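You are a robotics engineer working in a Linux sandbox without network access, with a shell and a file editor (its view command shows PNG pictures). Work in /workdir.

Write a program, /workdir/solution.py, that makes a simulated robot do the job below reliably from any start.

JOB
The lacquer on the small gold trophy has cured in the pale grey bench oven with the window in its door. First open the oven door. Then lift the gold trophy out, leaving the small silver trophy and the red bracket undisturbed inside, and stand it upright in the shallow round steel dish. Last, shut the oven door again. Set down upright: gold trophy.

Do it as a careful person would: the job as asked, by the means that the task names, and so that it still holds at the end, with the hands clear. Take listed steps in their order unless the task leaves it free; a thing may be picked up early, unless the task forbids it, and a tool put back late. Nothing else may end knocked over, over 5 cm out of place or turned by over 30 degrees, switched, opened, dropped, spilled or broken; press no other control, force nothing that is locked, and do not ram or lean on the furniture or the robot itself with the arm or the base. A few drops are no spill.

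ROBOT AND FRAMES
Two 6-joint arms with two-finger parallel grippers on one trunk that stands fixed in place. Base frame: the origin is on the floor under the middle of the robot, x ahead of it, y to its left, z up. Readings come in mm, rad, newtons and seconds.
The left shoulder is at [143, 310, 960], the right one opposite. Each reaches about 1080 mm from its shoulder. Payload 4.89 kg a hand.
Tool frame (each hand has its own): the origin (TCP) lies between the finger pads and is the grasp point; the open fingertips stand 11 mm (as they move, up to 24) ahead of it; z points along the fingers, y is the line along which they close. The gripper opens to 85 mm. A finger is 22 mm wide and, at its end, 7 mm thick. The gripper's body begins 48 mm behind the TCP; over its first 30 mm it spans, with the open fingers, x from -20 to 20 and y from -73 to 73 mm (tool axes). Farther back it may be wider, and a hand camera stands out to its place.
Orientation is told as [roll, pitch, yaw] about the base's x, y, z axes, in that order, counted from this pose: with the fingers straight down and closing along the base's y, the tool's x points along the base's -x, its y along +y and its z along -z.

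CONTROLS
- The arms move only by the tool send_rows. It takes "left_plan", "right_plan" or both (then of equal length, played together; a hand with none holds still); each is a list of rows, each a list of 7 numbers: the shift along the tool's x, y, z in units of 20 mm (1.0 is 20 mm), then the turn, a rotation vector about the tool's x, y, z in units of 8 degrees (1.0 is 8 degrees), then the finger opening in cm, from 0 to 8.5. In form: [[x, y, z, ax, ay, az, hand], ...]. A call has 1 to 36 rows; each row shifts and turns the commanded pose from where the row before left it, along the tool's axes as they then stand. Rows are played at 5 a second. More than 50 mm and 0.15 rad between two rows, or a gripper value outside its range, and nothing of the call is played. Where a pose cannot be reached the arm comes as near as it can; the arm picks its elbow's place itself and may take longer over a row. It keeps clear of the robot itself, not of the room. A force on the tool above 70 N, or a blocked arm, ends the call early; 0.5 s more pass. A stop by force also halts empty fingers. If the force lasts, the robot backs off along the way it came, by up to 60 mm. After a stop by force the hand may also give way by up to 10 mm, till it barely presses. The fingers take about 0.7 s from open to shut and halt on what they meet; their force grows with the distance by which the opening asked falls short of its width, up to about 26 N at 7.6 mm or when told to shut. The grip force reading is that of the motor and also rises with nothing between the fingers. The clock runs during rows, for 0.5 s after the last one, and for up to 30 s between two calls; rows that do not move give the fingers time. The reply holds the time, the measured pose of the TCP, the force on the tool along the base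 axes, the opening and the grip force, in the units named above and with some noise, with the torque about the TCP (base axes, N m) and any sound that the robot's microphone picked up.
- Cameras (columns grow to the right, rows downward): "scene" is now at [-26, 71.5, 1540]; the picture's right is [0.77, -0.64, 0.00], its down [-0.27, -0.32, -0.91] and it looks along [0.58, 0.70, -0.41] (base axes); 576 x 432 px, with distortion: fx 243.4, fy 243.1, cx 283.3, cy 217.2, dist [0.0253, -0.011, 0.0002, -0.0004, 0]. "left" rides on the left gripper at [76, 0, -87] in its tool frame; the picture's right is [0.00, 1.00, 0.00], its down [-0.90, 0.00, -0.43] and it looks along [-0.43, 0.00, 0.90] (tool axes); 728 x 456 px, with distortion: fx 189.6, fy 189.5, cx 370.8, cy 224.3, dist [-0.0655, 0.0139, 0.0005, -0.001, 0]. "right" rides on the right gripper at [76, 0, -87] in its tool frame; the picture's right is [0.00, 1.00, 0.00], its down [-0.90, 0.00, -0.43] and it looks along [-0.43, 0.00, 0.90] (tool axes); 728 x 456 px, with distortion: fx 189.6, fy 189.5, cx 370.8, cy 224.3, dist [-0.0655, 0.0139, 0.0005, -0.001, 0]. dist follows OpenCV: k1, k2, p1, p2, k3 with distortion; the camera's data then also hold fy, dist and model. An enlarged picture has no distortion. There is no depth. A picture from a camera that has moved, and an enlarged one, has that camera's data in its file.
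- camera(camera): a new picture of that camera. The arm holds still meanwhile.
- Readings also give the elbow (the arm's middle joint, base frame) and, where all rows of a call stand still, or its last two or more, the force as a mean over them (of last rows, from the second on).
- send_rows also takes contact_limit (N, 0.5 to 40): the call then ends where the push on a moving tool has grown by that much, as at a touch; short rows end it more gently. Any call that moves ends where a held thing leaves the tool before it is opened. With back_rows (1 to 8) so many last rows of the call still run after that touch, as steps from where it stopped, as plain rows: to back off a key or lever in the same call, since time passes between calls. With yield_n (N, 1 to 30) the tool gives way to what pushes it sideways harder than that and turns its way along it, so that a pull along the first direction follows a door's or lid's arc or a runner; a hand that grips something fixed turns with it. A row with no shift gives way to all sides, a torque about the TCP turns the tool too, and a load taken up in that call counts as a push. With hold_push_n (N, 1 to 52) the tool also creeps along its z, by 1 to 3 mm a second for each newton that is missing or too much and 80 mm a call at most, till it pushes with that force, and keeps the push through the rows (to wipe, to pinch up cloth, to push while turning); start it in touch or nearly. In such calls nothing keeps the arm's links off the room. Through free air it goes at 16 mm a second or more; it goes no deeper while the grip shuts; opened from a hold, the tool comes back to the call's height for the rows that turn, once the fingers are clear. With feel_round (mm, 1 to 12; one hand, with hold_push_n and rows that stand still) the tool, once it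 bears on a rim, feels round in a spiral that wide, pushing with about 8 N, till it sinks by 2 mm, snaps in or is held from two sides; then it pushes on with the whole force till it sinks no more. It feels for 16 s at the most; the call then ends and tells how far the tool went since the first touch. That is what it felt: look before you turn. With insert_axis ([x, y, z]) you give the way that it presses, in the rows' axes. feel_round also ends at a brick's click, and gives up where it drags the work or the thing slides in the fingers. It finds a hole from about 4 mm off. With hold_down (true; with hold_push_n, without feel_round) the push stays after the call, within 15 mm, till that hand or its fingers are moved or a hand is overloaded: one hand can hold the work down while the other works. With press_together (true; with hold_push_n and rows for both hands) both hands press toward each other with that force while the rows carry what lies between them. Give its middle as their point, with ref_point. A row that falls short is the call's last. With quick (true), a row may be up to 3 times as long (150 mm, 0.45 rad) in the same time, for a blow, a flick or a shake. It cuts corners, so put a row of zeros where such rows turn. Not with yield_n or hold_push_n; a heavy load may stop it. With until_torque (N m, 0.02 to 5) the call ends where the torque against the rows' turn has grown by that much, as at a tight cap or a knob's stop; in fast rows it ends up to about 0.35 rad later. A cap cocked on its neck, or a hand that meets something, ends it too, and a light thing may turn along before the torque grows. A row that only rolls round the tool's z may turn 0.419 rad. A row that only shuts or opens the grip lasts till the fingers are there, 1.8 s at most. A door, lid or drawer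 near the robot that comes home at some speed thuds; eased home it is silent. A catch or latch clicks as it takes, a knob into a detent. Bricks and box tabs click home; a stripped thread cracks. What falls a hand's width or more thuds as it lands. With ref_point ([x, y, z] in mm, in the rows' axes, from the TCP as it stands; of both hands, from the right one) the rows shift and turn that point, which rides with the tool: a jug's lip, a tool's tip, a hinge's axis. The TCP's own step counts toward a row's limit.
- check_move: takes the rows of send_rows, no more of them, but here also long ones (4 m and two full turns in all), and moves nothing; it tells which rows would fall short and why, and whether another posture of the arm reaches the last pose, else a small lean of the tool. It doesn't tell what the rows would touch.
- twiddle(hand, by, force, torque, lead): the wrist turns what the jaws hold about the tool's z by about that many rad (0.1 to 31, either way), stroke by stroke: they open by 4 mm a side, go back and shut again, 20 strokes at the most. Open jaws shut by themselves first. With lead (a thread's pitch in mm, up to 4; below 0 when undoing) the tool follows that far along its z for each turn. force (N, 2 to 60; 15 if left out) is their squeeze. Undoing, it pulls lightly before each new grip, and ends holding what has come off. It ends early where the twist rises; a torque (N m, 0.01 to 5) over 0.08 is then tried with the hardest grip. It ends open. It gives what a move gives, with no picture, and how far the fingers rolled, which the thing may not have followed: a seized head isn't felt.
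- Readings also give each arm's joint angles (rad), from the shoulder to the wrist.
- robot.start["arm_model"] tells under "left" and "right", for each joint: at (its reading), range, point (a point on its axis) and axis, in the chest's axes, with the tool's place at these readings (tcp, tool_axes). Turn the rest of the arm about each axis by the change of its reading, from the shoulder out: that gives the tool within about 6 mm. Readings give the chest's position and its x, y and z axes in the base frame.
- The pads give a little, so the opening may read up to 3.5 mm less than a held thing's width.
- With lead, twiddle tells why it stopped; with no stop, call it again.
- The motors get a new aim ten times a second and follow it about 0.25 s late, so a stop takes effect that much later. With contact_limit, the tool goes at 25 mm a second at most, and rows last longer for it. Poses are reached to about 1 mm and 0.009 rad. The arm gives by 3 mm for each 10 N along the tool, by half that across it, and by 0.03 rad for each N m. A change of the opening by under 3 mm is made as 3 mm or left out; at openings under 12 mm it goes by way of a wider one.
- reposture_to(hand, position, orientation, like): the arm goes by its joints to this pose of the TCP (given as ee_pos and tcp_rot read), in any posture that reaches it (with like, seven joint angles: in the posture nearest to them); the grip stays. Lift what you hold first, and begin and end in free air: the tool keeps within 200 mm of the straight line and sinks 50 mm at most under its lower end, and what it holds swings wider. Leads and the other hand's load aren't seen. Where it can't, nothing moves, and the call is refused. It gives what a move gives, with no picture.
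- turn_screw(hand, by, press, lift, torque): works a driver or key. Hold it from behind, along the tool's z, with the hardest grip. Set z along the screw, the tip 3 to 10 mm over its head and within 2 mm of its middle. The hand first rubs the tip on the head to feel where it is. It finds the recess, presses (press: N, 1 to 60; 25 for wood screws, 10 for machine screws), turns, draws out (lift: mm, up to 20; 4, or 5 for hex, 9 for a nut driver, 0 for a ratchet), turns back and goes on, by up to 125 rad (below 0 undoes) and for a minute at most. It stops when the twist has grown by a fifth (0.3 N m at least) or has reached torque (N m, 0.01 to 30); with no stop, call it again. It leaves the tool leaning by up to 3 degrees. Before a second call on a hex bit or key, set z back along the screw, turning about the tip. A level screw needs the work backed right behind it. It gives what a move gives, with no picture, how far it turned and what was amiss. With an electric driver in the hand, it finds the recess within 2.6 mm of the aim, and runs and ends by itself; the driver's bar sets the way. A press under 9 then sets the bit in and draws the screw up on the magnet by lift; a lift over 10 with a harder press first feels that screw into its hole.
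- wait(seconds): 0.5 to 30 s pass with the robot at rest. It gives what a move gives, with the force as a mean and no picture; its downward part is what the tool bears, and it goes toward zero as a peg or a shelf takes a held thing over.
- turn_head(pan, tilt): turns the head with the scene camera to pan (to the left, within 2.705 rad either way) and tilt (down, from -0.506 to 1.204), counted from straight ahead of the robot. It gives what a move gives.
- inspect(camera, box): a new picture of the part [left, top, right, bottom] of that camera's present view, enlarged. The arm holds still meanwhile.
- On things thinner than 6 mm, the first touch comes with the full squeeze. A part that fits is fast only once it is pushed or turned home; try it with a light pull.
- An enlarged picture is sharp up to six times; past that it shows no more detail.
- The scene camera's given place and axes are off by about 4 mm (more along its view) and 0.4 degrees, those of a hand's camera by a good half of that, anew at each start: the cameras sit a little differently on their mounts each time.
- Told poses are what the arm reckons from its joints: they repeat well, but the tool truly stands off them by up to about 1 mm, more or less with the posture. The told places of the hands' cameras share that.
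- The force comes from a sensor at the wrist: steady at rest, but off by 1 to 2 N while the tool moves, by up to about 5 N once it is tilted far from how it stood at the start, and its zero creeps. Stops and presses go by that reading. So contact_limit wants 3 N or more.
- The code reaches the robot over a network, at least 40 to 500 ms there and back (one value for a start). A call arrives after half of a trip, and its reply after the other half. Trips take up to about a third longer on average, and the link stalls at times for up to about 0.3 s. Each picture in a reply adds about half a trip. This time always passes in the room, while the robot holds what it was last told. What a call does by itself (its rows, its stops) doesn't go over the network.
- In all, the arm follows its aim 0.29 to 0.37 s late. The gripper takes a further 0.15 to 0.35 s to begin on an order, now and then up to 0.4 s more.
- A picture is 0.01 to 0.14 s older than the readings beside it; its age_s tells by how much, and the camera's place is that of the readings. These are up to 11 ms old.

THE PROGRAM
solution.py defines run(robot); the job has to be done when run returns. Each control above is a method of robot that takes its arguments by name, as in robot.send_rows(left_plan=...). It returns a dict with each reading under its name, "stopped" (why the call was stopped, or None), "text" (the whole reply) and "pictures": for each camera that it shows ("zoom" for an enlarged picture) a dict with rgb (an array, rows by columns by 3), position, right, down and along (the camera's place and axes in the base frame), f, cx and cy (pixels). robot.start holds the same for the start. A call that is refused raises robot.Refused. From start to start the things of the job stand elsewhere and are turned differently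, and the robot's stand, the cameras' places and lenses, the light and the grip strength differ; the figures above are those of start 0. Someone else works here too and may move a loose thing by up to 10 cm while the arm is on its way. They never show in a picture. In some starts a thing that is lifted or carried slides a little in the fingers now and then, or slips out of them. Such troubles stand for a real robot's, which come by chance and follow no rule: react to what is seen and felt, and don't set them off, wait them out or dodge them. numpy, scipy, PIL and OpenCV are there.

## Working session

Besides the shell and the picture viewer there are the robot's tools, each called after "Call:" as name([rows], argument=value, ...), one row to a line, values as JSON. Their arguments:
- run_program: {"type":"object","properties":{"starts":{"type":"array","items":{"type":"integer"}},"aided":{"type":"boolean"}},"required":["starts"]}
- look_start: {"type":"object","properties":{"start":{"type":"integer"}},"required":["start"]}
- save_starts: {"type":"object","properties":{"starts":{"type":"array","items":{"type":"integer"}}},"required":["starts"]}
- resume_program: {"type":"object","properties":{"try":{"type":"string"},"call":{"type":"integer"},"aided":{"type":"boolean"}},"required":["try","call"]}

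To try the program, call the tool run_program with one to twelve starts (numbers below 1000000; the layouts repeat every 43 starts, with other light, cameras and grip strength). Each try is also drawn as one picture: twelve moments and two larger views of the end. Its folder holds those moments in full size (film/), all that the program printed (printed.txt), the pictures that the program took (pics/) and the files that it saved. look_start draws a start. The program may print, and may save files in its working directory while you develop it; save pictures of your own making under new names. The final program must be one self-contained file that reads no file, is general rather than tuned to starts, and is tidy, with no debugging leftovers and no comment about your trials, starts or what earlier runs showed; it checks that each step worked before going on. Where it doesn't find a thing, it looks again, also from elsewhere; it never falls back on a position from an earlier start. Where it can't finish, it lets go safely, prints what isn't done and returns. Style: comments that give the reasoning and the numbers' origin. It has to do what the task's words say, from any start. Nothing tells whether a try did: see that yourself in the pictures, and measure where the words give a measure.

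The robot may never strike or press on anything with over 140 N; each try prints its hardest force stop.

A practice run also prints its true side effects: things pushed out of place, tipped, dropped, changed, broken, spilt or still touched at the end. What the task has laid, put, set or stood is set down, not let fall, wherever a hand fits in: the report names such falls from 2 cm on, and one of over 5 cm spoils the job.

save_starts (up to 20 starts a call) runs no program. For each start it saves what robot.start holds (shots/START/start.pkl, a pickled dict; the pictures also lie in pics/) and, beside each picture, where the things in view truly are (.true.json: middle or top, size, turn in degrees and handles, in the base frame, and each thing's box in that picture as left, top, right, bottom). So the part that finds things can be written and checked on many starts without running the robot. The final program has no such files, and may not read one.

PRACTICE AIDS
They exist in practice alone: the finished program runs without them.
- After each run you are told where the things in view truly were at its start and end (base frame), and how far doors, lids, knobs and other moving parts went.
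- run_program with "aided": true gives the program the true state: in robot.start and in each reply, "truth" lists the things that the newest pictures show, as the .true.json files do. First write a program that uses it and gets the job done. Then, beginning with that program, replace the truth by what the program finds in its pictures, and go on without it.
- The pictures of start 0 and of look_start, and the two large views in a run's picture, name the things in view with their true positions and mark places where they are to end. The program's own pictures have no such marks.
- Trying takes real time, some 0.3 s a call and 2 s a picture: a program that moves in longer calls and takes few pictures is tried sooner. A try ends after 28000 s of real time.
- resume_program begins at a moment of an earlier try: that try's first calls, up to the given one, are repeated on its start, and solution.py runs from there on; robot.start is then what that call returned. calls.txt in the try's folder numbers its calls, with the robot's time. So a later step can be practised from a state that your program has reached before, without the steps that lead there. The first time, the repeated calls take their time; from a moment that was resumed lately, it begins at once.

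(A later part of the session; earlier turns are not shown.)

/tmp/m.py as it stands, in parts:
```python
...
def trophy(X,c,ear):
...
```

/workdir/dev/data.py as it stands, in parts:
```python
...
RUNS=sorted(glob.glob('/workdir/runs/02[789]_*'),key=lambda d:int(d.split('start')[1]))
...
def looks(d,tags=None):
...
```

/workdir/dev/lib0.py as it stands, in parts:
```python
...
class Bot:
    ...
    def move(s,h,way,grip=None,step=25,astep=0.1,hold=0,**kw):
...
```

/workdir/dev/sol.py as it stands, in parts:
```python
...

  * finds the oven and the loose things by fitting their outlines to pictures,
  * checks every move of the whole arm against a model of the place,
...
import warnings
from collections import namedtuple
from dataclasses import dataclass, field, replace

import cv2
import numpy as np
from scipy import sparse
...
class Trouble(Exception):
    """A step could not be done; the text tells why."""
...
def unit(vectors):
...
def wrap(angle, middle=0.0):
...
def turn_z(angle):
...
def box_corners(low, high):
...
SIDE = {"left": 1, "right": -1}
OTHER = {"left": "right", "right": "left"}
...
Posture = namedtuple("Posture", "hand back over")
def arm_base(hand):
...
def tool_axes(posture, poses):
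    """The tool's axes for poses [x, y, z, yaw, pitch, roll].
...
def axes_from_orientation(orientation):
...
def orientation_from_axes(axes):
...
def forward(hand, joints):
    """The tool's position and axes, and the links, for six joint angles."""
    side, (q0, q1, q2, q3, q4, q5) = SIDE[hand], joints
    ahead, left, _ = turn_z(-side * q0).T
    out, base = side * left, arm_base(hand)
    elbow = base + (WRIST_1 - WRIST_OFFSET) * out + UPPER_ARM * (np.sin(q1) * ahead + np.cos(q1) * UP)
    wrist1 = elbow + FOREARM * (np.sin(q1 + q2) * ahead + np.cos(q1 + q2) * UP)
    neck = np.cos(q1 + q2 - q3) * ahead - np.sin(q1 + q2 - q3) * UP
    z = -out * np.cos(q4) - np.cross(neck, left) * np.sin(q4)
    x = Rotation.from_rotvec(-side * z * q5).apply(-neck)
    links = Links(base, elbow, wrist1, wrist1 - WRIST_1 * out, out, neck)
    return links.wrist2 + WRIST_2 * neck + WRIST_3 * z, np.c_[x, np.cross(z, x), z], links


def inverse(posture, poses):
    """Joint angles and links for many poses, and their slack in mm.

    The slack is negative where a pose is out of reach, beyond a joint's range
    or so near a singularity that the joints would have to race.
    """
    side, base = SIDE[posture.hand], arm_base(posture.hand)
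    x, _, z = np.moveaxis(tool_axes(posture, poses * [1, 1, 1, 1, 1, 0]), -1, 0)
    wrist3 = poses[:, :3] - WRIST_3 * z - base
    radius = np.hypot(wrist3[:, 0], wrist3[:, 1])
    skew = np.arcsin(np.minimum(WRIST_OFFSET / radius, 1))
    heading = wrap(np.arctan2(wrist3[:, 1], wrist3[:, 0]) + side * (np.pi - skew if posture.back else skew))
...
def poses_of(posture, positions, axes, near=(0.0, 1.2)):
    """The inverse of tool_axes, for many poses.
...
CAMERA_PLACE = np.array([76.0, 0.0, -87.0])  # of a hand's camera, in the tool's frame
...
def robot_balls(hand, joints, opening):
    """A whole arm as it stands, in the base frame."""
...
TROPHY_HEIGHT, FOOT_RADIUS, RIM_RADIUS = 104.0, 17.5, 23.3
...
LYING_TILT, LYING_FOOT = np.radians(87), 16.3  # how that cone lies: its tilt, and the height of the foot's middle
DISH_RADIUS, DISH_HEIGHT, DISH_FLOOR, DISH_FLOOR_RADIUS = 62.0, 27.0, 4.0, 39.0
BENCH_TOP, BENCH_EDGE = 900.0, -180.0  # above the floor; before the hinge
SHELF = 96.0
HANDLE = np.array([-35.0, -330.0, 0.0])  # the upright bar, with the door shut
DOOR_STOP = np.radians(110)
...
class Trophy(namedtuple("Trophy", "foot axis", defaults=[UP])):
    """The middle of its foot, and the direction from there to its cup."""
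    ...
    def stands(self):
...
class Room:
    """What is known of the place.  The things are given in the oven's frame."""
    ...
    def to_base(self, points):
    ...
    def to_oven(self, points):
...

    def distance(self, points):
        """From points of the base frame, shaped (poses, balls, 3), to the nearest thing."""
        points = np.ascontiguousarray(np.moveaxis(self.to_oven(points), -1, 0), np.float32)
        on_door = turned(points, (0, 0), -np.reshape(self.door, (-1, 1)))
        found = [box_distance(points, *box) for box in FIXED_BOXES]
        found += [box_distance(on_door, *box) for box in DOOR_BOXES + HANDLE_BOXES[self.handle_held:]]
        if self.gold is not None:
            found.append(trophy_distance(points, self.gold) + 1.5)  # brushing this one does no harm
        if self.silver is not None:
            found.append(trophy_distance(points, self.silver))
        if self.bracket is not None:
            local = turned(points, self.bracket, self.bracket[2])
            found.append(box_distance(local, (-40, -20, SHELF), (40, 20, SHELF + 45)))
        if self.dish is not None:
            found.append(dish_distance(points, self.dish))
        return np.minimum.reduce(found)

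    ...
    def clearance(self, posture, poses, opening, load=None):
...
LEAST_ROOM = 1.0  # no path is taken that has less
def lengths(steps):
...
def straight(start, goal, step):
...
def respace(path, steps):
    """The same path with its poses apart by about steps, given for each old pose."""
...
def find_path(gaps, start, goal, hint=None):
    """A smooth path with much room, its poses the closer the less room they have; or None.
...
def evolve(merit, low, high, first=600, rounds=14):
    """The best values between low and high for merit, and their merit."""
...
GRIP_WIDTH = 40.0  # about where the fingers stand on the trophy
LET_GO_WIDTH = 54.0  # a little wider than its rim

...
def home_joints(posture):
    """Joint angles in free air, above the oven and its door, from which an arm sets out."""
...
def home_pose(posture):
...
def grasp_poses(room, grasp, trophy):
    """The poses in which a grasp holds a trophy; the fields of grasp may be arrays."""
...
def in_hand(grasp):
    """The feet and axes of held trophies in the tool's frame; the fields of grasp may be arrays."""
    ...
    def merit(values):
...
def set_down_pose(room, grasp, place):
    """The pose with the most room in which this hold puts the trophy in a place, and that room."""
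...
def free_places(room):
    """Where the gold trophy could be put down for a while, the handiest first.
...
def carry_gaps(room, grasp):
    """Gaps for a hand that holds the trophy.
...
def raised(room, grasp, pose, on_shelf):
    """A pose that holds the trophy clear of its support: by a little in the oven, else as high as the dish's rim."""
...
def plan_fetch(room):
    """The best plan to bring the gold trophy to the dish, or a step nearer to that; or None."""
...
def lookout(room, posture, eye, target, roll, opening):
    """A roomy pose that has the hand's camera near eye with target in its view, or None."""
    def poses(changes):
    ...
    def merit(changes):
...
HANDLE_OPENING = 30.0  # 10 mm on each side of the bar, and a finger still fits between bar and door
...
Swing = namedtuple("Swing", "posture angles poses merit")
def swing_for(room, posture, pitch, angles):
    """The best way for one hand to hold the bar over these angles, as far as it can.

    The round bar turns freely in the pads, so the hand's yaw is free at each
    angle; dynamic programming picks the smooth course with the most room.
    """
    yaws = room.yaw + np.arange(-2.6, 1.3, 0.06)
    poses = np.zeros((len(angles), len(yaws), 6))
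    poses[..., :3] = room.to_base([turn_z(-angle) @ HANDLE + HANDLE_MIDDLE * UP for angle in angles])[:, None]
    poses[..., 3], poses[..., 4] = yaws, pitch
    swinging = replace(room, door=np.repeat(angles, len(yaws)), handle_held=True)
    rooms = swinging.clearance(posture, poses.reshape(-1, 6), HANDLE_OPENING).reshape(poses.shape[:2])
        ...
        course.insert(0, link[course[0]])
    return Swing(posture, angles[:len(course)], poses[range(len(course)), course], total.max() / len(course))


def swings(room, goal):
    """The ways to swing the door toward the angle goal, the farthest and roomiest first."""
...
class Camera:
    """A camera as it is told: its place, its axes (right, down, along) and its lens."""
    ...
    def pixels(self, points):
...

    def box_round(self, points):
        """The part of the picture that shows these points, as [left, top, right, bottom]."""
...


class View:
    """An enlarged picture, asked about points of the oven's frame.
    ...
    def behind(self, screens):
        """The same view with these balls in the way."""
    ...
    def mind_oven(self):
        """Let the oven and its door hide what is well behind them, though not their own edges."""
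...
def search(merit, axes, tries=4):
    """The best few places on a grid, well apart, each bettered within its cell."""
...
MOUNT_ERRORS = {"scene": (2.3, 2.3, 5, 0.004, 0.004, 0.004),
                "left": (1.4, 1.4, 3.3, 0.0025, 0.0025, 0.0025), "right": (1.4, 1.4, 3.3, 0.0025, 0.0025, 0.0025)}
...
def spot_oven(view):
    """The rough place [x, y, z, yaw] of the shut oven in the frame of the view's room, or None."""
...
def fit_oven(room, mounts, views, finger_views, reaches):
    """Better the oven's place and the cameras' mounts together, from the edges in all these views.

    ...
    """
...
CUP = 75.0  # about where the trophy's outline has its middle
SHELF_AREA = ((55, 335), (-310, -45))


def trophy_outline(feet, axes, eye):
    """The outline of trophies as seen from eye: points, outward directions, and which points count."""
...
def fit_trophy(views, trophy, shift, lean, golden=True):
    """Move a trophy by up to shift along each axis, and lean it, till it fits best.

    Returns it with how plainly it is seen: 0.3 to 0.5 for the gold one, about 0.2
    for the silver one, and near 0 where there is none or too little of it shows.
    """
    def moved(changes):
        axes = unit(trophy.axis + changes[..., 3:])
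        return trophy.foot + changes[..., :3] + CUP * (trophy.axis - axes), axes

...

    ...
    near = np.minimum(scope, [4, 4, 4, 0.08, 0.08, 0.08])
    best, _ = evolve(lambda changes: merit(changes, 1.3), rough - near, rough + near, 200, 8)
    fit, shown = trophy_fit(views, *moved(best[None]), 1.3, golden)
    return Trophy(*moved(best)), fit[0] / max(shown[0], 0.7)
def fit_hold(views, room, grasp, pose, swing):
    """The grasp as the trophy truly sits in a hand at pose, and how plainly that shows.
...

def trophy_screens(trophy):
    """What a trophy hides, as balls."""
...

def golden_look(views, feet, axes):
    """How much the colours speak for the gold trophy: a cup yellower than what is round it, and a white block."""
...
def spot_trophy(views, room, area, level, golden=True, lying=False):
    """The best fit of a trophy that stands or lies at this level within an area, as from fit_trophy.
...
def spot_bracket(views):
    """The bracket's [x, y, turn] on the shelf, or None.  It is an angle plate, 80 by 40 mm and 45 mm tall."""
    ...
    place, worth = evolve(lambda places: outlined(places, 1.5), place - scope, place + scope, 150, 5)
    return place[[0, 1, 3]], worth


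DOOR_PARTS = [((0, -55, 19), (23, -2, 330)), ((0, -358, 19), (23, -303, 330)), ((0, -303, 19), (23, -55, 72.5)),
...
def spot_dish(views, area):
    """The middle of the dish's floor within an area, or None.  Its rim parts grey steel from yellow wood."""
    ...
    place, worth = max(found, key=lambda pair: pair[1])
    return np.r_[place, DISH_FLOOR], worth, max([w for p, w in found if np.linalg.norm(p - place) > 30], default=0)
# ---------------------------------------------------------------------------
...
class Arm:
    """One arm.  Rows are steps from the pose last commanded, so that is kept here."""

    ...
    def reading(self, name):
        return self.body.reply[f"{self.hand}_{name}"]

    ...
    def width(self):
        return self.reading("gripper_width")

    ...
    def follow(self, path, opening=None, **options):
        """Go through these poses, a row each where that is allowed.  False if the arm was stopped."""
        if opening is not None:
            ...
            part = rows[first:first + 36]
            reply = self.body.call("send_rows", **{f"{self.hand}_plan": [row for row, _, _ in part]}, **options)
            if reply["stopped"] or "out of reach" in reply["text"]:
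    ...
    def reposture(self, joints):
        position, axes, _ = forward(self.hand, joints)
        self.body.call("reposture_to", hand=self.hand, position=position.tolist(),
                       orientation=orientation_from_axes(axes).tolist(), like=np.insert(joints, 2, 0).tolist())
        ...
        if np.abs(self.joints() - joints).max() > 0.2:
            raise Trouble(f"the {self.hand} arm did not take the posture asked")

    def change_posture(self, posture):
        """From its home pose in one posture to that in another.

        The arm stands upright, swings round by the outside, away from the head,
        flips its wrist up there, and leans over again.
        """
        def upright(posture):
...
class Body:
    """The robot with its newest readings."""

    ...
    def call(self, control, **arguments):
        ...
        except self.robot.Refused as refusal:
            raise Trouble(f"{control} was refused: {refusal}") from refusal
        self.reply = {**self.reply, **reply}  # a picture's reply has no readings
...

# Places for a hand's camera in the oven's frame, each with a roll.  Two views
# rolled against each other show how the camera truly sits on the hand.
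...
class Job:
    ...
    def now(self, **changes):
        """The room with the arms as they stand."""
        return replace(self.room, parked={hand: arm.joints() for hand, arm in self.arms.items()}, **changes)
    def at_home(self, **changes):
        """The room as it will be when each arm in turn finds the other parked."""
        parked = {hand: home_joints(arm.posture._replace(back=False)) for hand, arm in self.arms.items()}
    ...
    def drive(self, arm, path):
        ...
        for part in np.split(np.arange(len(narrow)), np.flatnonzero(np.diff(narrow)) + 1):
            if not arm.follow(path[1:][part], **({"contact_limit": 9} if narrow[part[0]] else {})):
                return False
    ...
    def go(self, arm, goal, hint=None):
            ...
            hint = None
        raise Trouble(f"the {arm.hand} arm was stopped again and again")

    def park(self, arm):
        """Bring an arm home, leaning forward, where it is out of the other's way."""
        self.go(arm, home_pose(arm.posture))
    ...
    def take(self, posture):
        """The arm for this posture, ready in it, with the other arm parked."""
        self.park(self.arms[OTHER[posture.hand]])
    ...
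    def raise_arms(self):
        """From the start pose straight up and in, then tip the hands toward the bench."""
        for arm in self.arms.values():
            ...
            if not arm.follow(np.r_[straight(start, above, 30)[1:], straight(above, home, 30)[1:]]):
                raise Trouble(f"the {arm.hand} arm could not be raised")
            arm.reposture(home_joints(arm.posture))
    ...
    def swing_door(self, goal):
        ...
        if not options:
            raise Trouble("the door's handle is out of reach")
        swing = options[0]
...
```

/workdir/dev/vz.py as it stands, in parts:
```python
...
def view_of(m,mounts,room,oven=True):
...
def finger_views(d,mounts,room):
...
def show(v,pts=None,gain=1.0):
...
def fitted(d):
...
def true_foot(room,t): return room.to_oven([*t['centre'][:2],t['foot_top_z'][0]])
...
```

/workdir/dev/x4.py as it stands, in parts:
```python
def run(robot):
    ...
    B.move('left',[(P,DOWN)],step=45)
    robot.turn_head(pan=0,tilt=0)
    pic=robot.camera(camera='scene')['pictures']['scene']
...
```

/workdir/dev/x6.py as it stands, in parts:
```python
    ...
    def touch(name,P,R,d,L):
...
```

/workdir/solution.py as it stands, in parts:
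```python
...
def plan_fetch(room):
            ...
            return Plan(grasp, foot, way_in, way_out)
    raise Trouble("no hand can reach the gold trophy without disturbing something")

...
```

```bash
cd /workdir/dev; cat > src/5_body.py <<'E'


# ---------------------------------------------------------------------------
# Driving the arms
# ---------------------------------------------------------------------------

class Arm:
    """One arm.  Rows are steps from the pose last commanded, so that is kept here."""

    def __init__(self, body, hand):
        self.body, self.hand = body, hand
        self.posture = Posture(hand, False, False)  # as it stands at the start, fingers down
        self.opening = 85.0
        self.hold = None  # the grasp, while the hand has the trophy
        self.position, self.axes = self.measured()
        self.heading = (0.0, np.pi / 2)  # about the yaw and pitch last commanded
        self.adrift = True  # the commanded pose is known only as well as the arm reached it

    def reading(self, name):
        return self.body.reply[f"{self.hand}_{name}"]

    def measured(self):
        return np.array(self.reading("ee_pos"), float), axes_from_orientation(self.reading("tcp_rot"))

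    def joints(self):
        return np.delete(self.reading("joint angles"), 2)  # the third of the seven never moves

    def width(self):
        return float(np.clip(self.reading("gripper_width"), 0, 85))

    def pose(self):
        return poses_of(self.posture, self.position[None], self.axes[None], self.heading)[0]

    def follow(self, path, **options):
        """Go through these poses, a row each where that is allowed.  False if the arm was stopped."""
        steps, position, axes = [], self.position, self.axes
        for goal, goal_axes in zip(path, tool_axes(self.posture, path)):
            turn = Rotation.from_matrix(axes.T @ goal_axes).as_rotvec()
            parts = 1 + int(max(np.linalg.norm(goal[:3] - position) / 45, np.linalg.norm(turn) / 0.14))
            shift = (goal[:3] - position) / parts
            for _ in range(parts):
                row = [*(shift @ axes / 20), *(np.degrees(turn) / parts / 8), self.opening / 10]
                position, axes = position + shift, axes @ Rotation.from_rotvec(turn / parts).as_matrix()
                steps.append((row, position, axes, goal[3:5]))
        for first in range(0, len(steps), 36):
            rows, positions, axes, headings = zip(*steps[first:first + 36])
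            reply = self.body.call("send_rows", **{f"{self.hand}_plan": list(rows)}, **options)
            if reply["stopped"] or "out of reach" in reply["text"]:
                self.position, self.axes = self.measured()  # the robot goes on from where it stopped
                self.heading = headings[np.abs(axes - self.axes).sum((1, 2)).argmin()]
                self.adrift = True
                return False
            self.position, self.axes, self.heading = positions[-1], axes[-1], headings[-1]
        return True

    def grip(self, opening):
        """Drive the fingers to an opening; returns the width at which they stand."""
        self.opening = float(opening)
        self.follow(np.tile(self.pose(), (3, 1)))
        return self.width()

    def lifting_force(self):
        """The upward force on the tool at rest.  Its zero wanders, so only changes count."""
        self.body.call("wait", seconds=0.5)
        return self.reading("force")[2]

    def reposture(self, joints):
        position, axes, _ = forward(self.hand, joints)
        self.body.call("reposture_to", hand=self.hand, position=position.tolist(),
                       orientation=orientation_from_axes(axes).tolist(), like=np.insert(joints, 2, 0).tolist())
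        self.position, self.axes, self.heading, self.adrift = position, axes, (0.0, 0.0), False
        if np.abs(self.joints() - joints).max() > 0.2:
            raise Trouble(f"the {self.hand} arm did not take the posture asked")

    def change_posture(self, posture):
        """From its home pose in one posture to that in another.

        The arm stands upright, swings round by the outside, away from the head,
        flips its wrist up there, and leans over again.
        """
        def upright(posture):
            front = Posture(self.hand, False, posture.over != posture.back)  # the same sense of the wrist
            return np.r_[home_joints(posture)[0], 0.0, 0.5, home_joints(front)[3:]]

        stages = [home_joints(self.posture), upright(self.posture), upright(posture), home_joints(posture)]
        for start, goal, steps in zip(stages, stages[1:], (2, 5, 2)):  # an odd number skips the straight wrist
            for joints in np.linspace(start, goal, steps + 1)[1:]:
                self.reposture(joints)
        self.posture = posture


class Body:
    """The robot with its newest readings."""

    def __init__(self, robot):
        self.robot, self.reply = robot, robot.start
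        self.arms = {hand: Arm(self, hand) for hand in SIDE}
        self.cameras = {name: Camera(picture) for name, picture in robot.start["pictures"].items()}
        self.camera_turns = {hand: arm.axes.T @ self.cameras[hand].axes for hand, arm in self.arms.items()}
        self.clicks = 0  # heard so far

    def call(self, control, **arguments):
        try:
            reply = getattr(self.robot, control)(**arguments)
        except self.robot.Refused as refusal:
            raise Trouble(f"{control} was refused: {refusal}") from refusal
        self.reply = {**self.reply, **reply}  # a picture's reply has no readings
        self.clicks += "click" in reply["text"]
        return reply

    def turn_head(self, pan, tilt):
        self.call("turn_head", pan=float(np.clip(pan, -2.7, 2.7)), tilt=float(np.clip(tilt, -0.5, 1.2)))
        self.cameras["scene"] = Camera(self.call("camera", camera="scene")["pictures"]["scene"])

    def box_round(self, name, points):
        """The part of a camera's picture that shows these points; the head turns to them if need be."""
        if name in self.arms:
            position, axes = self.arms[name].measured()
            self.cameras[name].position = position + axes @ CAMERA_PLACE
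            self.cameras[name].axes = axes @ self.camera_turns[name]
        elif not self.cameras[name].shows(points):
            x, y, z = points.mean(0) - self.cameras[name].position
            self.turn_head(np.arctan2(y, x), np.arctan2(-z, np.hypot(x, y)))
        return self.cameras[name].box_round(points)


class Worker:
    """The robot in its room: it moves along planned paths and takes pictures."""

    def __init__(self, robot):
        self.body = Body(robot)
        self.arms = self.body.arms
        self.room = Room(np.zeros(3), 0.0)  # the base frame, until the oven is found
        self.mounts = {name: np.zeros(6) for name in MOUNT_ERRORS}

    # -- moving --------------------------------------------------------------

    def now(self):
        """The room with the arms as they stand."""
        return replace(self.room, parked={hand: arm.joints() for hand, arm in self.arms.items()})

    def at_home(self):
        """The room as it will be when each arm in turn finds the other parked."""
        parked = {hand: home_joints(arm.posture._replace(back=False)) for hand, arm in self.arms.items()}
        return replace(self.room, parked=parked)

    def gaps(self, arm):
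        room, opening = self.now(), arm.width()
        return carry_gaps(room, arm.hold) if arm.hold else lambda poses: room.gaps(arm.posture, poses, opening)

    def follow(self, arm, path, **options):
        """As Arm.follow, and it notices if the trophy has slipped out."""
        arrived = arm.follow(path, **options)
        if arm.hold and (arm.width() if arrived else arm.grip(0)) < LEAST_GRIP:
            # Until it is seen again, keep clear of it as if it stood right below.
            x, y, z = self.room.to_oven(arm.position)
            self.room.gold, arm.hold = Trophy(np.array([x, y, SHELF if x > 50 and y > -330 else 0])), None
            raise Trouble("the gold trophy slipped out of the fingers")
        return arrived

    def drive(self, arm, path):
        """Follow a path; where there is little room, stop at the first touch.  False if stopped."""
        narrow = np.convolve(self.gaps(arm)(path).min(1) < 7, np.ones(5))[3:-2] > 0
        parts = np.split(np.arange(len(narrow)), np.flatnonzero(np.diff(narrow)) + 1)
        return all(self.follow(arm, path[part + 1], **({"contact_limit": 9} if narrow[part[0]] else {})) for part in parts)

    def go(self, arm, goal, hint=None, until=0):
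        """Move toward a pose, till the TCP is within until of it.  Returns the rest of the way, a hint for later."""
        for _ in range(3):
            if lengths(goal - arm.pose()) < 1:
                return None
            path = find_path(self.gaps(arm), arm.pose(), goal, hint)
            if path is None:
                raise Trouble(f"there is no free way for the {arm.hand} arm")
            stop = max(np.flatnonzero(np.linalg.norm(path[:, :3] - goal[:3], axis=1) >= until), default=0)
            if stop == 0 or self.drive(arm, path[:stop + 1]):
                return path[stop:]
            hint = None
        raise Trouble(f"the {arm.hand} arm was stopped again and again")

    def park(self, arm):
        """Bring an arm home, leaning forward, where it is out of the other's way."""
        self.go(arm, home_pose(arm.posture))
        if arm.posture.back:
            arm.change_posture(Posture(arm.hand, False, False))
        if arm.adrift:
            arm.reposture(home_joints(arm.posture))

    def park_both(self):
        for arm in sorted(self.arms.values(), key=lambda arm: arm.position[2]):  # the one at work first
            self.park(arm)

    def take(self, posture):
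        """The arm for this posture, ready in it, with the other arm parked."""
        self.park(self.arms[OTHER[posture.hand]])
        arm = self.arms[posture.hand]
        if arm.posture != posture:
            self.go(arm, home_pose(arm.posture))
            arm.change_posture(posture)
        return arm

    def raise_arms(self):
        """From the start pose straight up and in, then tip the hands toward the bench."""
        for arm in self.arms.values():
            home = home_pose(arm.posture)
            start = np.r_[arm.position, 0, np.pi / 2, 0]
            above = np.r_[home[:3] + (-50, 0, 10), start[3:]]
            if not arm.follow(np.r_[straight(start, above, 30)[1:], straight(above, home, 30)[1:]]):
                raise Trouble(f"the {arm.hand} arm could not be raised")
            arm.reposture(home_joints(arm.posture))

    # -- looking -------------------------------------------------------------

    def enlarge(self, camera, box):
        picture = self.body.call("inspect", camera=camera, box=box)["pictures"]["zoom"]
        return View(camera, picture, self.mounts[camera], self.room)

    def behind_arms(self, view):
        screens = np.vstack([robot_balls(hand, arm.joints(), arm.width()) for hand, arm in self.arms.items()])
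        margin = 10 if view.name == "scene" else 3  # a hand's camera knows well where its own fingers are
        return view.behind(np.c_[self.room.to_oven(screens[:, :3]), screens[:, 3] + margin])

    def look(self, camera, points):
        """An enlarged view of these points of the oven's frame, which knows what the arms and the oven hide."""
        view = self.behind_arms(self.enlarge(camera, self.body.box_round(camera, self.room.to_base(points))))
        view.mind_oven()
        return view

    def move_eye(self, hands, eye, target, roll):
        """Bring the camera of the first of these hands that has room for it near eye.  Returns that hand, or None."""
        for hand in hands:
            posture = self.arms[hand].posture._replace(back=False)
            pose = lookout(self.at_home(), posture, np.array(eye), np.array(target), roll, self.arms[hand].width())
            if pose is not None:
                self.go(self.take(posture), pose)
                return hand
        return None

    def look_round(self, points, offsets):
        """Views of these points from the head, and by a hand from each of these offsets from their middle."""
        self.park_both()
        views, middle = [self.look("scene", points)], points.mean(0)
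        hands = sorted(SIDE, key=lambda hand: np.linalg.norm(self.room.to_base(middle) - arm_base(hand)))
        for offset in offsets:
            hand = self.move_eye(hands, middle + offset, middle, 0.0)
            if hand:
                views.append(self.look(hand, points))
        return views
E
cat > src/6_job.py <<'E'


# ---------------------------------------------------------------------------
# The job
# ---------------------------------------------------------------------------

WIDE_OPEN = DOOR_STOP - np.radians(1)
AT_CATCH = 0.08  # the door's angle within which its catch pulls

# What to enlarge, in the oven's frame; the fingers in the tool's.
OVEN_FRONT = box_corners((-10, -530, -10), (30, 20, 350))
OVEN_INSIDE = box_corners((45, -335, 85), (280, -25, 215))
DOOR_SWEEP = box_corners((-380, -380, 0), (30, 150, 340))
FINGERS = box_corners((-15, -60, -55), (15, 60, 15))

# Places for a hand's camera in the oven's frame, each with a roll.  Two views
# rolled against each other show how the camera truly sits on the hand.
EYES_SHUT = [((-330, -60, 330), 1.3), ((-300, -260, 300), -1.3)]
EYES_OPEN = [("left", (-200, -170, 240), 1.3), ("left", (-230, -60, 290), -1.3),
             ("right", (-200, -330, 280), 1.3), ("right", (-230, -210, 300), -1.3)]
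EYES_NEARER = [("left", (-90, -80, 270), 0), ("right", (-90, -280, 270), 0), ("right", (-140, -180, 180), 0)]
BOTH_SIDES = [(-140, 120, 210), (-140, -120, 210)]  # from a thing on the bench


def round_about(point, reach):
    return point + box_corners([-reach] * 3, [reach] * 3)


def stretch_of_bench(y, half):
    """An area, and the corners of the space above it.  Behind it stand the oven and other people's things."""
    return ((BENCH_EDGE, 220), (y - half, y + half)), box_corners((BENCH_EDGE, y - half, 0), (200, y + half, 60))


class Job(Worker):
    def __init__(self, robot):
        super().__init__(robot)
        self.finger_views, self.oven_views = [], []  # all that tell about the oven's place and the cameras' mounts
        self.gold_views = []  # those that show the gold trophy where it is now

    # -- the oven ------------------------------------------------------------

    def refit_oven(self, reaches):
        return fit_oven(self.room, self.mounts, self.oven_views, self.finger_views, reaches) > 0.5

    def find_oven(self):
        for hand, arm in self.arms.items():
            position, axes = arm.measured()
            box = self.body.box_round(hand, position + FINGERS @ axes.T)
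            self.finger_views.append((self.enlarge(hand, box), position, axes))
        for pan in (None, 0.0, 0.8, -0.8):
            if pan is not None:
                self.body.turn_head(pan, 0.5)
            self.room.origin, self.room.yaw = np.zeros(3), 0.0
            whole = [0, 0, *self.body.cameras["scene"].size.tolist()]
            place = spot_oven(self.behind_arms(self.enlarge("scene", whole)))
            if place is not None:
                self.room.origin, self.room.yaw = place[:3], place[3]
                self.oven_views = [self.look("scene", OVEN_FRONT)]
                if self.refit_oven((20, 12, 7, 5)):
                    return
        raise Trouble("the oven was not found")

    def study_oven(self):
        """Measure the oven closely, with the hand that is to open it."""
        hand = self.best_swing(WIDE_OPEN).posture.hand
        for eye, roll in EYES_SHUT:
            seeing = self.move_eye([hand, OTHER[hand]], eye, (20, -255, 170), roll)
            if seeing:
                self.oven_views.append(self.look(seeing, OVEN_FRONT))
        if not self.refit_oven((14, 9, 6, 4)):
            raise Trouble("the close views do not show the oven where the head saw it")

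    # -- the door ------------------------------------------------------------

    def best_swing(self, goal):
        options = swings(self.at_home(), goal)
        if not options:
            raise Trouble("the door's handle is out of reach")
        return options[0]

    def swing_door(self, swing):
        """Take the handle, swing the door as planned, let go, and look how it stands."""
        arm = self.take(swing.posture)
        arm.grip(HANDLE_OPENING)
        self.go(arm, swing.poses[0])
        if 6 < arm.grip(0) < 14:  # the bar is 10 mm thick
            clicks = self.body.clicks
            path = respace(swing.poses, np.interp(swing.angles, [0.03, 0.15], [2.5, 20]))
            caught = self.room.handle_angle(path[1:, :3]) < AT_CATCH
            # The catch takes up to 40 N; elsewhere the door runs freely unless something is in its way.
            parts = np.split(np.arange(len(caught)), np.flatnonzero(np.diff(caught)) + 1)
            arrived = all(arm.follow(path[part + 1], **({} if caught[part[0]] else {"contact_limit": 30})) for part in parts)
            if arrived and swing.angles[-1] == 0 and self.body.clicks == clicks:
                push = np.r_[turn_z(self.room.yaw) @ (14, 0, 0), 0, 0, 0]  # the arm gives by 3 mm for each 10 N
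                arm.follow(straight(path[-1], path[-1] + push, 1)[1:], contact_limit=40)
                arm.follow(path[-1:])
            self.room.door = max(self.room.handle_angle(arm.measured()[0]), 0.0)
        arm.grip(HANDLE_OPENING)
        self.park(arm)
        self.look_at_door()

    def look_at_door(self):
        self.look("scene", DOOR_SWEEP)

    def open_door(self):
        for _ in range(3):
            swing = self.best_swing(WIDE_OPEN)
            if swing.angles[-1] - self.room.door < 0.15:
                break
            self.swing_door(swing)
            if self.room.door > WIDE_OPEN - 0.15:
                break
        if self.room.door < 0.9:
            raise Trouble("the door did not open far enough")

    def shut_door(self):
        gold = self.room.gold
        if gold is not None and not gold.on_shelf and in_sweep(gold.middle, self.room.door):
            raise Trouble("the gold trophy is in the door's way")
        for _ in range(4):
            if self.room.door < 0.012:  # from 0.02 on the catch draws it home
                return
            self.swing_door(self.best_swing(0.0))
        raise Trouble("the door did not shut")

    # -- finding the loose things ----------------------------------------------

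    def survey(self):
        """Find the things on the shelf.  False if the gold trophy is not among them."""
        views = []
        for eyes in (EYES_OPEN, EYES_NEARER):
            for hand, eye, roll in eyes:
                if self.move_eye([hand], eye, (120, -200, 160), roll):
                    self.oven_views.append(self.look(hand, OVEN_FRONT))
                    views.append(self.look(hand, OVEN_INSIDE))
            self.park_both()
            views.append(self.look("scene", OVEN_FRONT))
            self.oven_views.append(views[-1])
            self.refit_oven((9, 6, 4))
            gold, silver, bracket = spot_shelf(views, self.room)
            if all(thing is not None for thing in (gold, silver, bracket)):
                break
        if silver is None or bracket is None:
            raise Trouble("the silver trophy or the bracket cannot be seen, so the hand could not keep clear of it")
        self.room.silver, self.room.bracket = silver, bracket
        if gold is not None:
            self.room.gold, self.gold_views = gold, hidden_by(silver, views)
        return gold is not None

    def search_bench(self, y):
        """Look for the gold trophy on the bench round y, roughly and then closely.  False if it is not there."""
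        area, corners = stretch_of_bench(y, 200)
        views = self.look_round(corners, [(-170, 110, 300), (-170, -110, 300)])
        clear = replace(self.room, gold=None, dish=None)
        guess, plainness = max((spot_trophy(views, clear, area, 0, lying=lying) for lying in (False, True)),
                               key=lambda pair: pair[1])
        if plainness < FAINT:
            return False
        self.room.gold = guess
        views += self.look_round(round_about(guess.middle, 80), BOTH_SIDES)
        gold, plainness = fit_trophy(views, guess, (15, 15, 25), 0.6)  # it may lean on something
        if gold.axis[2] > 0.97:
            gold, plainness = fit_trophy(views, Trophy(gold.foot), (5, 5, 3), 0)
        self.room.gold, self.gold_views = gold, views
        return plainness > PLAIN

    def find_gold(self):
        """Find the gold trophy anew, beginning where it was last."""
        last = self.room.gold
        searches = [self.survey] + [partial(self.search_bench, y) for y in (-180, -520, -860)]
        if last is not None and not last.on_shelf:
            searches.insert(0, partial(self.search_bench, last.middle[1]))
        if not any(search() for search in searches):
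            self.room.gold = None
            raise Trouble("the gold trophy is neither in the oven nor on the bench")

    def find_dish(self):
        for offsets in ([], [(-200, 0, 380)]):
            for y in (-600, 0, -1150):  # beside the oven, before it, and farther along
                area, corners = stretch_of_bench(y, 330)
                dish = spot_dish(hidden_by(self.room.gold, self.look_round(corners, offsets)), area)
                if dish is not None:
                    self.room.dish = dish
                    return
        raise Trouble("the steel dish was not found")

    def follow_dish(self, views, trophy):
        """Note the dish's place anew if these views show it; someone may have moved it by up to 100 mm."""
        dish = spot_dish(hidden_by(trophy, views), self.room.dish[:2, None] + (-125, 125))
        if dish is not None:
            self.room.dish = dish
        return dish is not None

    # -- moving the trophy -------------------------------------------------------

    def check_gold(self, arm):
        """Look at the trophy from the approaching hand; better its place, or find that it was moved."""
        gold = self.room.gold
        views = hidden_by(self.room.silver, [self.look(arm.hand, round_about(gold.middle, 110))])
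        scope, lean = ((1, 1, 0), 0) if gold.stands else ((1, 1, 0.3), 0.1)
        seen, plainness = fit_trophy(views, gold, 12 * np.array(scope), lean)
        if plainness > PLAIN:
            # One view tells well where across the picture it is, and less well how far.
            shift, sight = seen.middle - gold.middle, unit(gold.middle - views[0].eye)
            moved = np.linalg.norm(np.cross(shift, sight)) > 5 or abs(shift @ sight) > 10
        else:
            level = gold.foot[2] - LYING_FOOT * (not gold.stands)
            _, elsewhere = spot_trophy(views, replace(self.room, gold=None, dish=None), gold.middle[:2, None] + (-140, 140),
                                       level, lying=not gold.stands)
            moved = elsewhere > plainness + 0.1
        if moved:
            raise Trouble("the gold trophy is no longer where it was")
        self.gold_views += views
        self.room.gold, _ = fit_trophy(self.gold_views, gold, 4 * np.array(scope), lean / 2)

    def check_hold(self, arm, swing, points=np.zeros((0, 3))):
        """Look how the trophy sits in the hand.  Returns the views, which also show these points."""
        points = np.r_[points, round_about(self.room.to_oven(arm.position), 90)]
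        views = [self.look(camera, points) for camera in (arm.hand, "scene")]
        hold, plainness = fit_hold(views, self.room, arm.hold, arm.pose(), swing)
        if plainness > PLAIN:
            arm.hold = hold
        return views

    def held(self, arm):
        """The trophy where the hand has it."""
        (foot,), (axis,) = in_hand(arm.hold)
        position, axes = arm.measured()
        return Trophy(self.room.to_oven(position + axes @ foot), turn_z(-self.room.yaw) @ axes @ axis)

    def pick_up(self, arm, plan):
        """Go to the grasp in stages, looking again after each, and lift the trophy."""
        arm.grip(plan.grasp.opening)
        way = plan.way_in
        for distance in (230, 120, 55, 0):
            way = self.go(arm, grasp_poses(self.room, plan.grasp, self.room.gold)[0], way, distance)
            if distance:
                self.check_gold(arm)
        if not LEAST_GRIP < arm.grip(0) < 52:
            arm.grip(plan.grasp.opening)
            raise Trouble("the fingers did not close on the gold trophy")
        arm.hold, gold = plan.grasp, self.room.gold
        self.drive(arm, straight(arm.pose(), raised(self.now(), arm.hold, arm.pose(), gold.on_shelf), 3))
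        if not gold.stands:
            self.check_hold(arm, swing=1.5)

    def carry(self, arm, place, way):
        """Bring the trophy just above a place, looking on the way.  Returns the place, for the dish may move."""
        to_dish = place.foot is self.room.dish
        for distance in (140, 0, 0, 0):
            aim, room = set_down_pose(self.now(), arm.hold, place)
            if room < LEAST_ROOM:
                raise Trouble("the hand cannot put the trophy there as it holds it now")
            way = self.go(arm, raised(self.now(), arm.hold, aim, place.on_shelf), way, distance)
            if to_dish or not distance:
                views = self.check_hold(arm, 0.6, round_about(place.foot, 150 * to_dish))
                if to_dish and self.follow_dish(views, self.held(arm)):
                    place = Trophy(self.room.dish)
            if not distance and lengths(set_down_pose(self.now(), arm.hold, place)[0] - aim) < 15:
                break
        return place

    def lower(self, arm, end, depth):
        """Go down to a pose and on by up to depth, till something bears the trophy.  False if nothing does."""
        hanging = arm.lifting_force()
        near, deepest = end + [0, 0, 8, 0, 0, 0], end - [0, 0, depth, 0, 0, 0]
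        path = np.r_[straight(arm.pose(), near, 5), straight(near, deepest, 1 + depth / 100)]
        for limit in (3, 4, 6):  # the force is a little off while the tool moves, so a stop may be false
            self.follow(arm, path[path[:, 2] < arm.position[2]], contact_limit=limit)
            if arm.lifting_force() - hanging > 1.5:  # it weighs 2.3 N
                return True
        return False

    def release(self, arm, stands):
        """Open the fingers as far as there is room for them."""
        held = self.held(arm)
        self.room.gold, arm.hold = Trophy(held.foot) if stands else held, None
        openings = np.arange(LET_GO_WIDTH, 85, 4)
        rooms = self.now().clearance(arm.posture, np.tile(arm.pose(), (len(openings), 1)), openings)
        arm.grip(openings[rooms.argmax()])

    def put_down(self, arm, place, way=None):
        """Carry the trophy to a place, set it down by touch, and let go."""
        for _ in range(3):
            place, way = self.carry(arm, place, way), None
            hover, end = arm.pose(), set_down_pose(self.now(), arm.hold, place)[0]
            if self.lower(arm, end, depth=16) and arm.position[2] - end[2] < 14:  # any higher, it is on the rim
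                return self.release(arm, place.stands)
            self.follow(arm, straight(arm.pose(), hover, 8)[1:])
        raise Trouble("the trophy does not come to rest where it should")

    def put_aside(self, arm):
        """Be rid of the trophy without dropping it: in a free place, or failing that right below."""
        places = [place for place in free_places(self.now()) if set_down_pose(self.now(), arm.hold, place)[1] > 4]
        for place in places[:3]:
            if arm.hold:
                with suppress(Trouble):
                    self.put_down(arm, place)
        if arm.hold:
            self.lower(arm, arm.pose() - [0, 0, 10, 0, 0, 0], depth=max(self.held(arm).foot[2], 0) + 10)
            self.release(arm, self.held(arm).axis[2] > 0.97)

    def let_go(self):
        for arm in self.arms.values():
            if arm.hold:
                self.put_aside(arm)

    def check_stood(self, arm):
        """Draw the hand back and look whether the trophy is as it was put, and where the dish is."""
        gold, home = self.room.gold, home_pose(arm.posture)
        points = round_about(gold.middle, 100)
        way = self.go(arm, home, until=np.linalg.norm(home[:3] - arm.position) - 110)
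        views = [self.look(arm.hand, points)]
        self.go(arm, home, way)
        self.park(arm)
        views.append(self.look("scene", points))
        seen, plainness = fit_trophy(views, gold, (14, 14, 5), 0.4)
        if gold.on_shelf or not gold.stands or plainness < PLAIN or seen.axis[2] < 0.985:
            self.find_gold()
        else:
            self.room.gold, self.gold_views = fit_trophy(views, Trophy(seen.foot), (5, 5, 3), 0)[0], views
        if not gold.on_shelf and not self.follow_dish(views, self.room.gold):
            self.find_dish()

    def in_dish(self):
        gold = self.room.gold
        return gold.stands and np.linalg.norm(gold.foot - self.room.dish) < DISH_FLOOR_RADIUS - 13  # with all its block

    def move_trophy(self):
        self.find_gold()
        self.find_dish()
        for _ in range(7):
            plan = plan_fetch(self.at_home()) or plan_fetch(self.at_home())  # the search is a random one
            if plan is None:
                raise Trouble("no hand can reach the gold trophy without disturbing something")
            try:
                arm = self.take(plan.grasp.posture)
                self.pick_up(arm, plan)
                self.put_down(arm, plan.place, plan.way_out)
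                self.check_stood(arm)
            except Trouble as trouble:
                print(f"Looking again: {trouble}.")
                self.let_go()
                self.find_gold()
                self.find_dish()
            if self.in_dish():
                return
        raise Trouble("too many tries went wrong")

    # -- all of it -----------------------------------------------------------

    def attempt(self, aim, *steps):
        """Do steps in turn; if one fails, tell what is not done and why."""
        try:
            for step in steps:
                step()
        except Trouble as trouble:
            print(f"NOT DONE: {aim}, because {trouble}.")
            return False
        return True

    def run(self):
        if not self.attempt("the whole job", self.raise_arms, self.find_oven, self.study_oven):
            return
        moved = self.attempt("opening the door and moving the trophy", self.open_door, self.move_trophy)
        shut = self.attempt("shutting the door", self.let_go, self.shut_door)
        if self.attempt("clearing the hands", self.park_both) and moved and shut:
            print("Done: the gold trophy stands in the dish and the oven is shut.")


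def run(robot):
    Job(robot).run()
E
python3 - <<'E'
p='src/1_kin.py'; s=open(p).read()
s=s.replace("from collections import namedtuple\nfrom dataclasses import dataclass, field, replace\n","from collections import namedtuple\nfrom contextlib import suppress\nfrom dataclasses import dataclass, field, replace\nfrom functools import partial\n")
open(p,'w').write(s)
p='src/2_room.py'; s=open(p).read()
s=s.replace('''    def distance(self, points):''','''    def handle_angle(self, points):
        """The door's angle at which its handle is at these points of the base frame."""
        x, y, _ = self.to_oven(points).T
        return wrap(np.arctan2(HANDLE[1], HANDLE[0]) - np.arctan2(y, x), DOOR_STOP / 2)

    def distance(self, points):''')
open(p,'w').write(s)
p='src/3_plan.py'; s=open(p).read()
s=s.replace('''LET_GO_WIDTH = 54.0''','''LEAST_GRIP = 25.0  # any narrower, they do not have it
LET_GO_WIDTH = 54.0''')
s=s.replace('''    return Swing(posture, angles[:len(course)], poses[range(len(course)), course], total.max() / len(course))
''','''    poses = poses[range(len(course)), course]
    for _ in range(3):  # round off the steps from yaw to yaw
        poses[1:-1, 3] = (poses[:-2, 3] + 2 * poses[1:-1, 3] + poses[2:, 3]) / 4
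    return Swing(posture, angles[:len(course)], poses, total.max() / len(course))
''')
s=s.rstrip('\n')+'''


def in_sweep(point, door):
    """Whether a trophy with its middle at point could be met by the door, as it shuts from this angle."""
    along, _, _ = turn_z(door) @ point
    return point[0] < 27 and along > -TROPHY_HEIGHT / 2 and np.hypot(*point[:2]) < 362 + RIM_RADIUS
'''
open(p,'w').write(s)

p='src/4_sight.py'; s=open(p).read()
s=s.replace('''    def box_round(self, points):''','''    def shows(self, points):
        return (np.abs(self.pixels(points) / self.size - 0.5) < 0.5).all()

    def box_round(self, points):''')
s=s.replace('''SHELF_AREA = ((55, 335), (-310, -45))
''','''SHELF_AREA = ((55, 335), (-310, -45))
# How plainly a trophy shows: the gold one 0.3 to 0.6, the silver one about 0.2, an empty place under 0.1.
PLAIN, FAINT = 0.2, 0.1
''')
s=s.replace('''    Returns it with how plainly it is seen: 0.3 to 0.5 for the gold one, about 0.2
    for the silver one, and near 0 where there is none or too little of it shows.
''','''    Returns it with how plainly it shows, which is little where it is mostly hidden.
''')
a=s.index('def trophy_screens('); b=s.index('def golden_look(')
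s=s[:a]+'''def hidden_by(trophy, views):
    """The same views, knowing what a trophy hides."""
    screens = np.array([(*(trophy.foot + height * trophy.axis), radius)
                        for height, radius in ((92, 27), (75, 23), (50, 13), (33, 10), (12, 24))])
    return [view.behind(screens) for view in views]


'''+s[b:]
s=s.replace('''        axes = unit(trophy.axis + changes[..., 3:])
''','''        axes = unit(trophy.axis + changes[..., 3:]) if lean else trophy.axis
''')
s=s.replace('''    best, _ = evolve(lambda changes: merit(changes, 1.3), rough - near, rough + near, 200, 8)
    fit, shown = trophy_fit''','''    best, _ = evolve(lambda changes: merit(changes, 1.3), rough - near, rough + near, 200, 8)
    fit, shown = trophy_fit''')
s=s.replace('''    return place[[0, 1, 3]], worth

''','''    return place[[0, 1, 3]] if worth > 0.3 else None  # it is worth 0.6 to 1


def spot_shelf(views, room):
    """The gold trophy, the silver one and the bracket on the shelf; None for any that does not show."""
    clear = replace(room, gold=None, silver=None, bracket=None)
    gold, plainness = spot_trophy(views, clear, SHELF_AREA, SHELF)
    if plainness < PLAIN:  # then it may have fallen over
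        gold, plainness = spot_trophy(views, clear, SHELF_AREA, SHELF, lying=True)
    if plainness > PLAIN:
        clear.gold = gold
    rest = hidden_by(gold, views) if clear.gold else views
    silver, plainness = spot_trophy(rest, clear, SHELF_AREA, SHELF, golden=False)
    if plainness < FAINT:
        return clear.gold, None, None
    if clear.gold:
        clear.gold, _ = fit_trophy(hidden_by(silver, views), gold, (5, 5, 0), 0.1 * (not gold.stands))
    return clear.gold, silver, spot_bracket(hidden_by(silver, rest))

''')
s=s.replace('''    return np.r_[place, DISH_FLOOR], worth, max([w for p, w in found if np.linalg.norm(p - place) > 30], default=0)''','''    return np.r_[place, DISH_FLOOR] if worth > 0.33 else None  # it is worth 0.45 to 0.6, other things up to 0.27''')
open(p,'w').write(s)
E
python3 build.py; python3 -m pyflakes sol.py 2>&1 | head; cat > g7.py <<'E'
from vz import *
import sol
_st=sol.spot_trophy; W=[]
def st(*a,**k):
    r=_st(*a,**k); W.append(r[1]); return r
sol.spot_trophy=st
for d in RUNS:
    room,mounts=fitted(d); L=[m for m in looks(d,['inside','front']) if m['tag']=='inside' or m['camera']=='scene']
    if not L: continue
    T=L[0]['truth']; V=[view_of(m,mounts,room) for m in L]; W.clear()
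    t=time.time(); g,s,b=spot_shelf(V,room); tb=T['powdered bracket']
    print(d[-2:],g.stands,s.stands,(g.foot-true_foot(room,T['gold']))[:2],(s.foot-true_foot(room,T['silver']))[:2],np.array(W),b[:2]-true_foot(room,tb)[:2],'%.1fs'%(time.time()-t),end=' | ')
    room.gold=g; room.dish=true_foot(room,T['steel parts dish'])
    for m in looks(d,['near']):
        T=m['truth']; gg=Trophy(true_foot(room,T['gold']))
        if np.linalg.norm(gg.foot-g.foot)>15: continue
        v=hidden_by(s,[view_of(m,mounts,room)]); f,w=fit_trophy(v,g,(12,12,0),0); sh=f.middle-g.middle; si=unit(g.middle-v[0].eye)
        print('%.2f %.1f %.0f'%(w,np.linalg.norm(np.cross(sh,si)),sh@si),end=', ')
    print()
E
ulimit -v 1400000; python3 g7.py
```

```text
python3.13: No module named pyflakes
44 True True [-0.81  0.48] [-1.56  0.67] [0.44 0.2 ] [-0.66 -0.49] 1.5s | 0.61 1.8 3, 0.63 1.1 2, 0.52 0.7 -2, 
46 True True [-0.35 -0.45] [-1.21 -0.27] [0.45 0.25] [-0.26  0.99] 1.5s | 0.58 1.9 6, 0.56 1.3 4, 0.50 1.1 3, 
47 True True [3.9  1.79] [ 0.49 -0.08] [0.32 0.22] [-0.07 -2.23] 1.5s | 0.08 2.0 -6, 0.00 0.0 0, 0.56 2.5 -4, 
48 True True [-0.05  0.73] [-1.56  0.95] [0.42 0.2 ] [1.47 0.77] 1.5s | 0.52 1.2 3, 0.52 0.7 4, 0.47 0.4 3, 
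49 True True [0.66 0.14] [-0.71 -0.16] [0.39 0.21] [ 0.82 -0.33] 1.4s | 0.56 1.8 -2, 0.52 2.1 -4, 0.46 1.8 -2, 
50 True True [0.04 0.02] [ 0.3  -0.09] [0.48 0.19] [ 1.92 -0.7 ] 1.4s | 0.47 1.4 -1, 0.50 1.5 -2, 0.46 1.3 -1, 
51 True True [-0.38  0.38] [-0.24  0.5 ] [0.45 0.23] [-1.   -0.67] 1.5s | 0.53 0.7 1, 0.59 0.5 3, 0.54 0.7 1, 0.59 0.6 2, 0.52 0.5 1, 0.58 0.7 2, 0.50 1.0 4, 0.52 0.5 1, 0.60 0.9 3, 
52 True True [-1.03 -1.19] [-3.81 -1.14] [0.37 0.2 ] [-0.34 -1.93] 1.5s | 0.58 0.7 3, 0.55 0.2 -2, 0.48 0.4 -1, 
53 True True [-0.23 -0.69] [-1.17 -0.03] [0.21 0.16] [-0.13 -0.12] 1.5s | 0.30 1.6 6, 0.02 5.8 -3, 0.00 0.0 0, 
54 True True [-0.71 -1.07] [-1.96 -1.75] [0.45 0.21] [-5.31 -2.  ] 1.5s | 0.57 1.5 7, 0.63 0.3 -2, 0.58 0.1 0, 
55 True True [-0.36  0.76] [-0.98  0.73] [0.33 0.16] [ 0.96 -1.18] 1.5s | 0.52 4.0 6, 0.51 3.2 4, 0.47 3.4 3, 
56 True True [-0.32  0.68] [-0.13  0.37] [0.43 0.21] [-0.37 -1.42] 1.5s | 0.58 0.1 1, 0.54 0.4 -4, 0.56 0.4 0, 
57 True True [0.13 0.45] [-1.5   0.05] [0.37 0.17] [-0.36 -0.42] 1.5s | 0.57 1.0 -4, 0.55 0.5 2, 0.58 0.9 -2, 
58 True True [0.01 1.22] [-0.29  0.51] [0.34 0.25] [-0.95 -0.25] 1.5s | 0.45 2.5 -3, 0.43 2.2 -2, 0.41 2.5 -2, 
59 True True [-0.38  0.16] [-1.17 -0.1 ] [0.36 0.2 ] [-0.6  -0.39] 1.5s | 0.55 1.9 4, 0.52 2.1 3, 0.52 1.6 2, 
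60 True True [ 0.09 -0.6 ] [-1.46 -1.72] [0.45 0.19] [ 0.01 -1.72] 1.5s | 0.63 1.1 1, 0.57 1.9 5, 0.62 2.1 -1, 
61 True True [0.28 0.06] [-0.06 -0.49] [0.37 0.2 ] [-0.3  -1.29] 1.5s | 0.59 1.1 2, 0.52 0.3 -3, 0.48 0.3 0, 0.62 1.4 3, 0.50 0.7 5, 0.47 0.4 -1, 0.60 1.5 5, 0.49 0.6 6, 0.47 0.4 -2, 0.59 1.0 2, 0.55 0.7 4, 0.51 0.3 -1, 
63 True True [-1.63  1.1 ] [-1.47  0.47] [0.36 0.22] [-0.77  0.28] 1.5s | 0.00 0.0 0, 0.13 1.2 1, 0.44 1.6 1, 
66 True True [ 0.4  -0.04] [-0.33 -0.49] [0.31 0.16] [ 2.6  -0.51] 1.5s | 0.41 0.7 8, 0.41 0.3 -1, 0.44 0.2 -6, 
70 True True [0.19 0.06] [-1.64  0.37] [0.46 0.2 ] [0.08 0.34] 1.5s | 0.56 1.2 4, 0.58 0.9 2, 0.53 0.7 0, 
74 True True [ 0.88 -0.51] [-0.17 -0.59] [0.44 0.22] [ 0.21 -1.08] 1.6s | 0.54 1.5 6, 0.53 0.8 2, 0.45 1.0 -5, 
```

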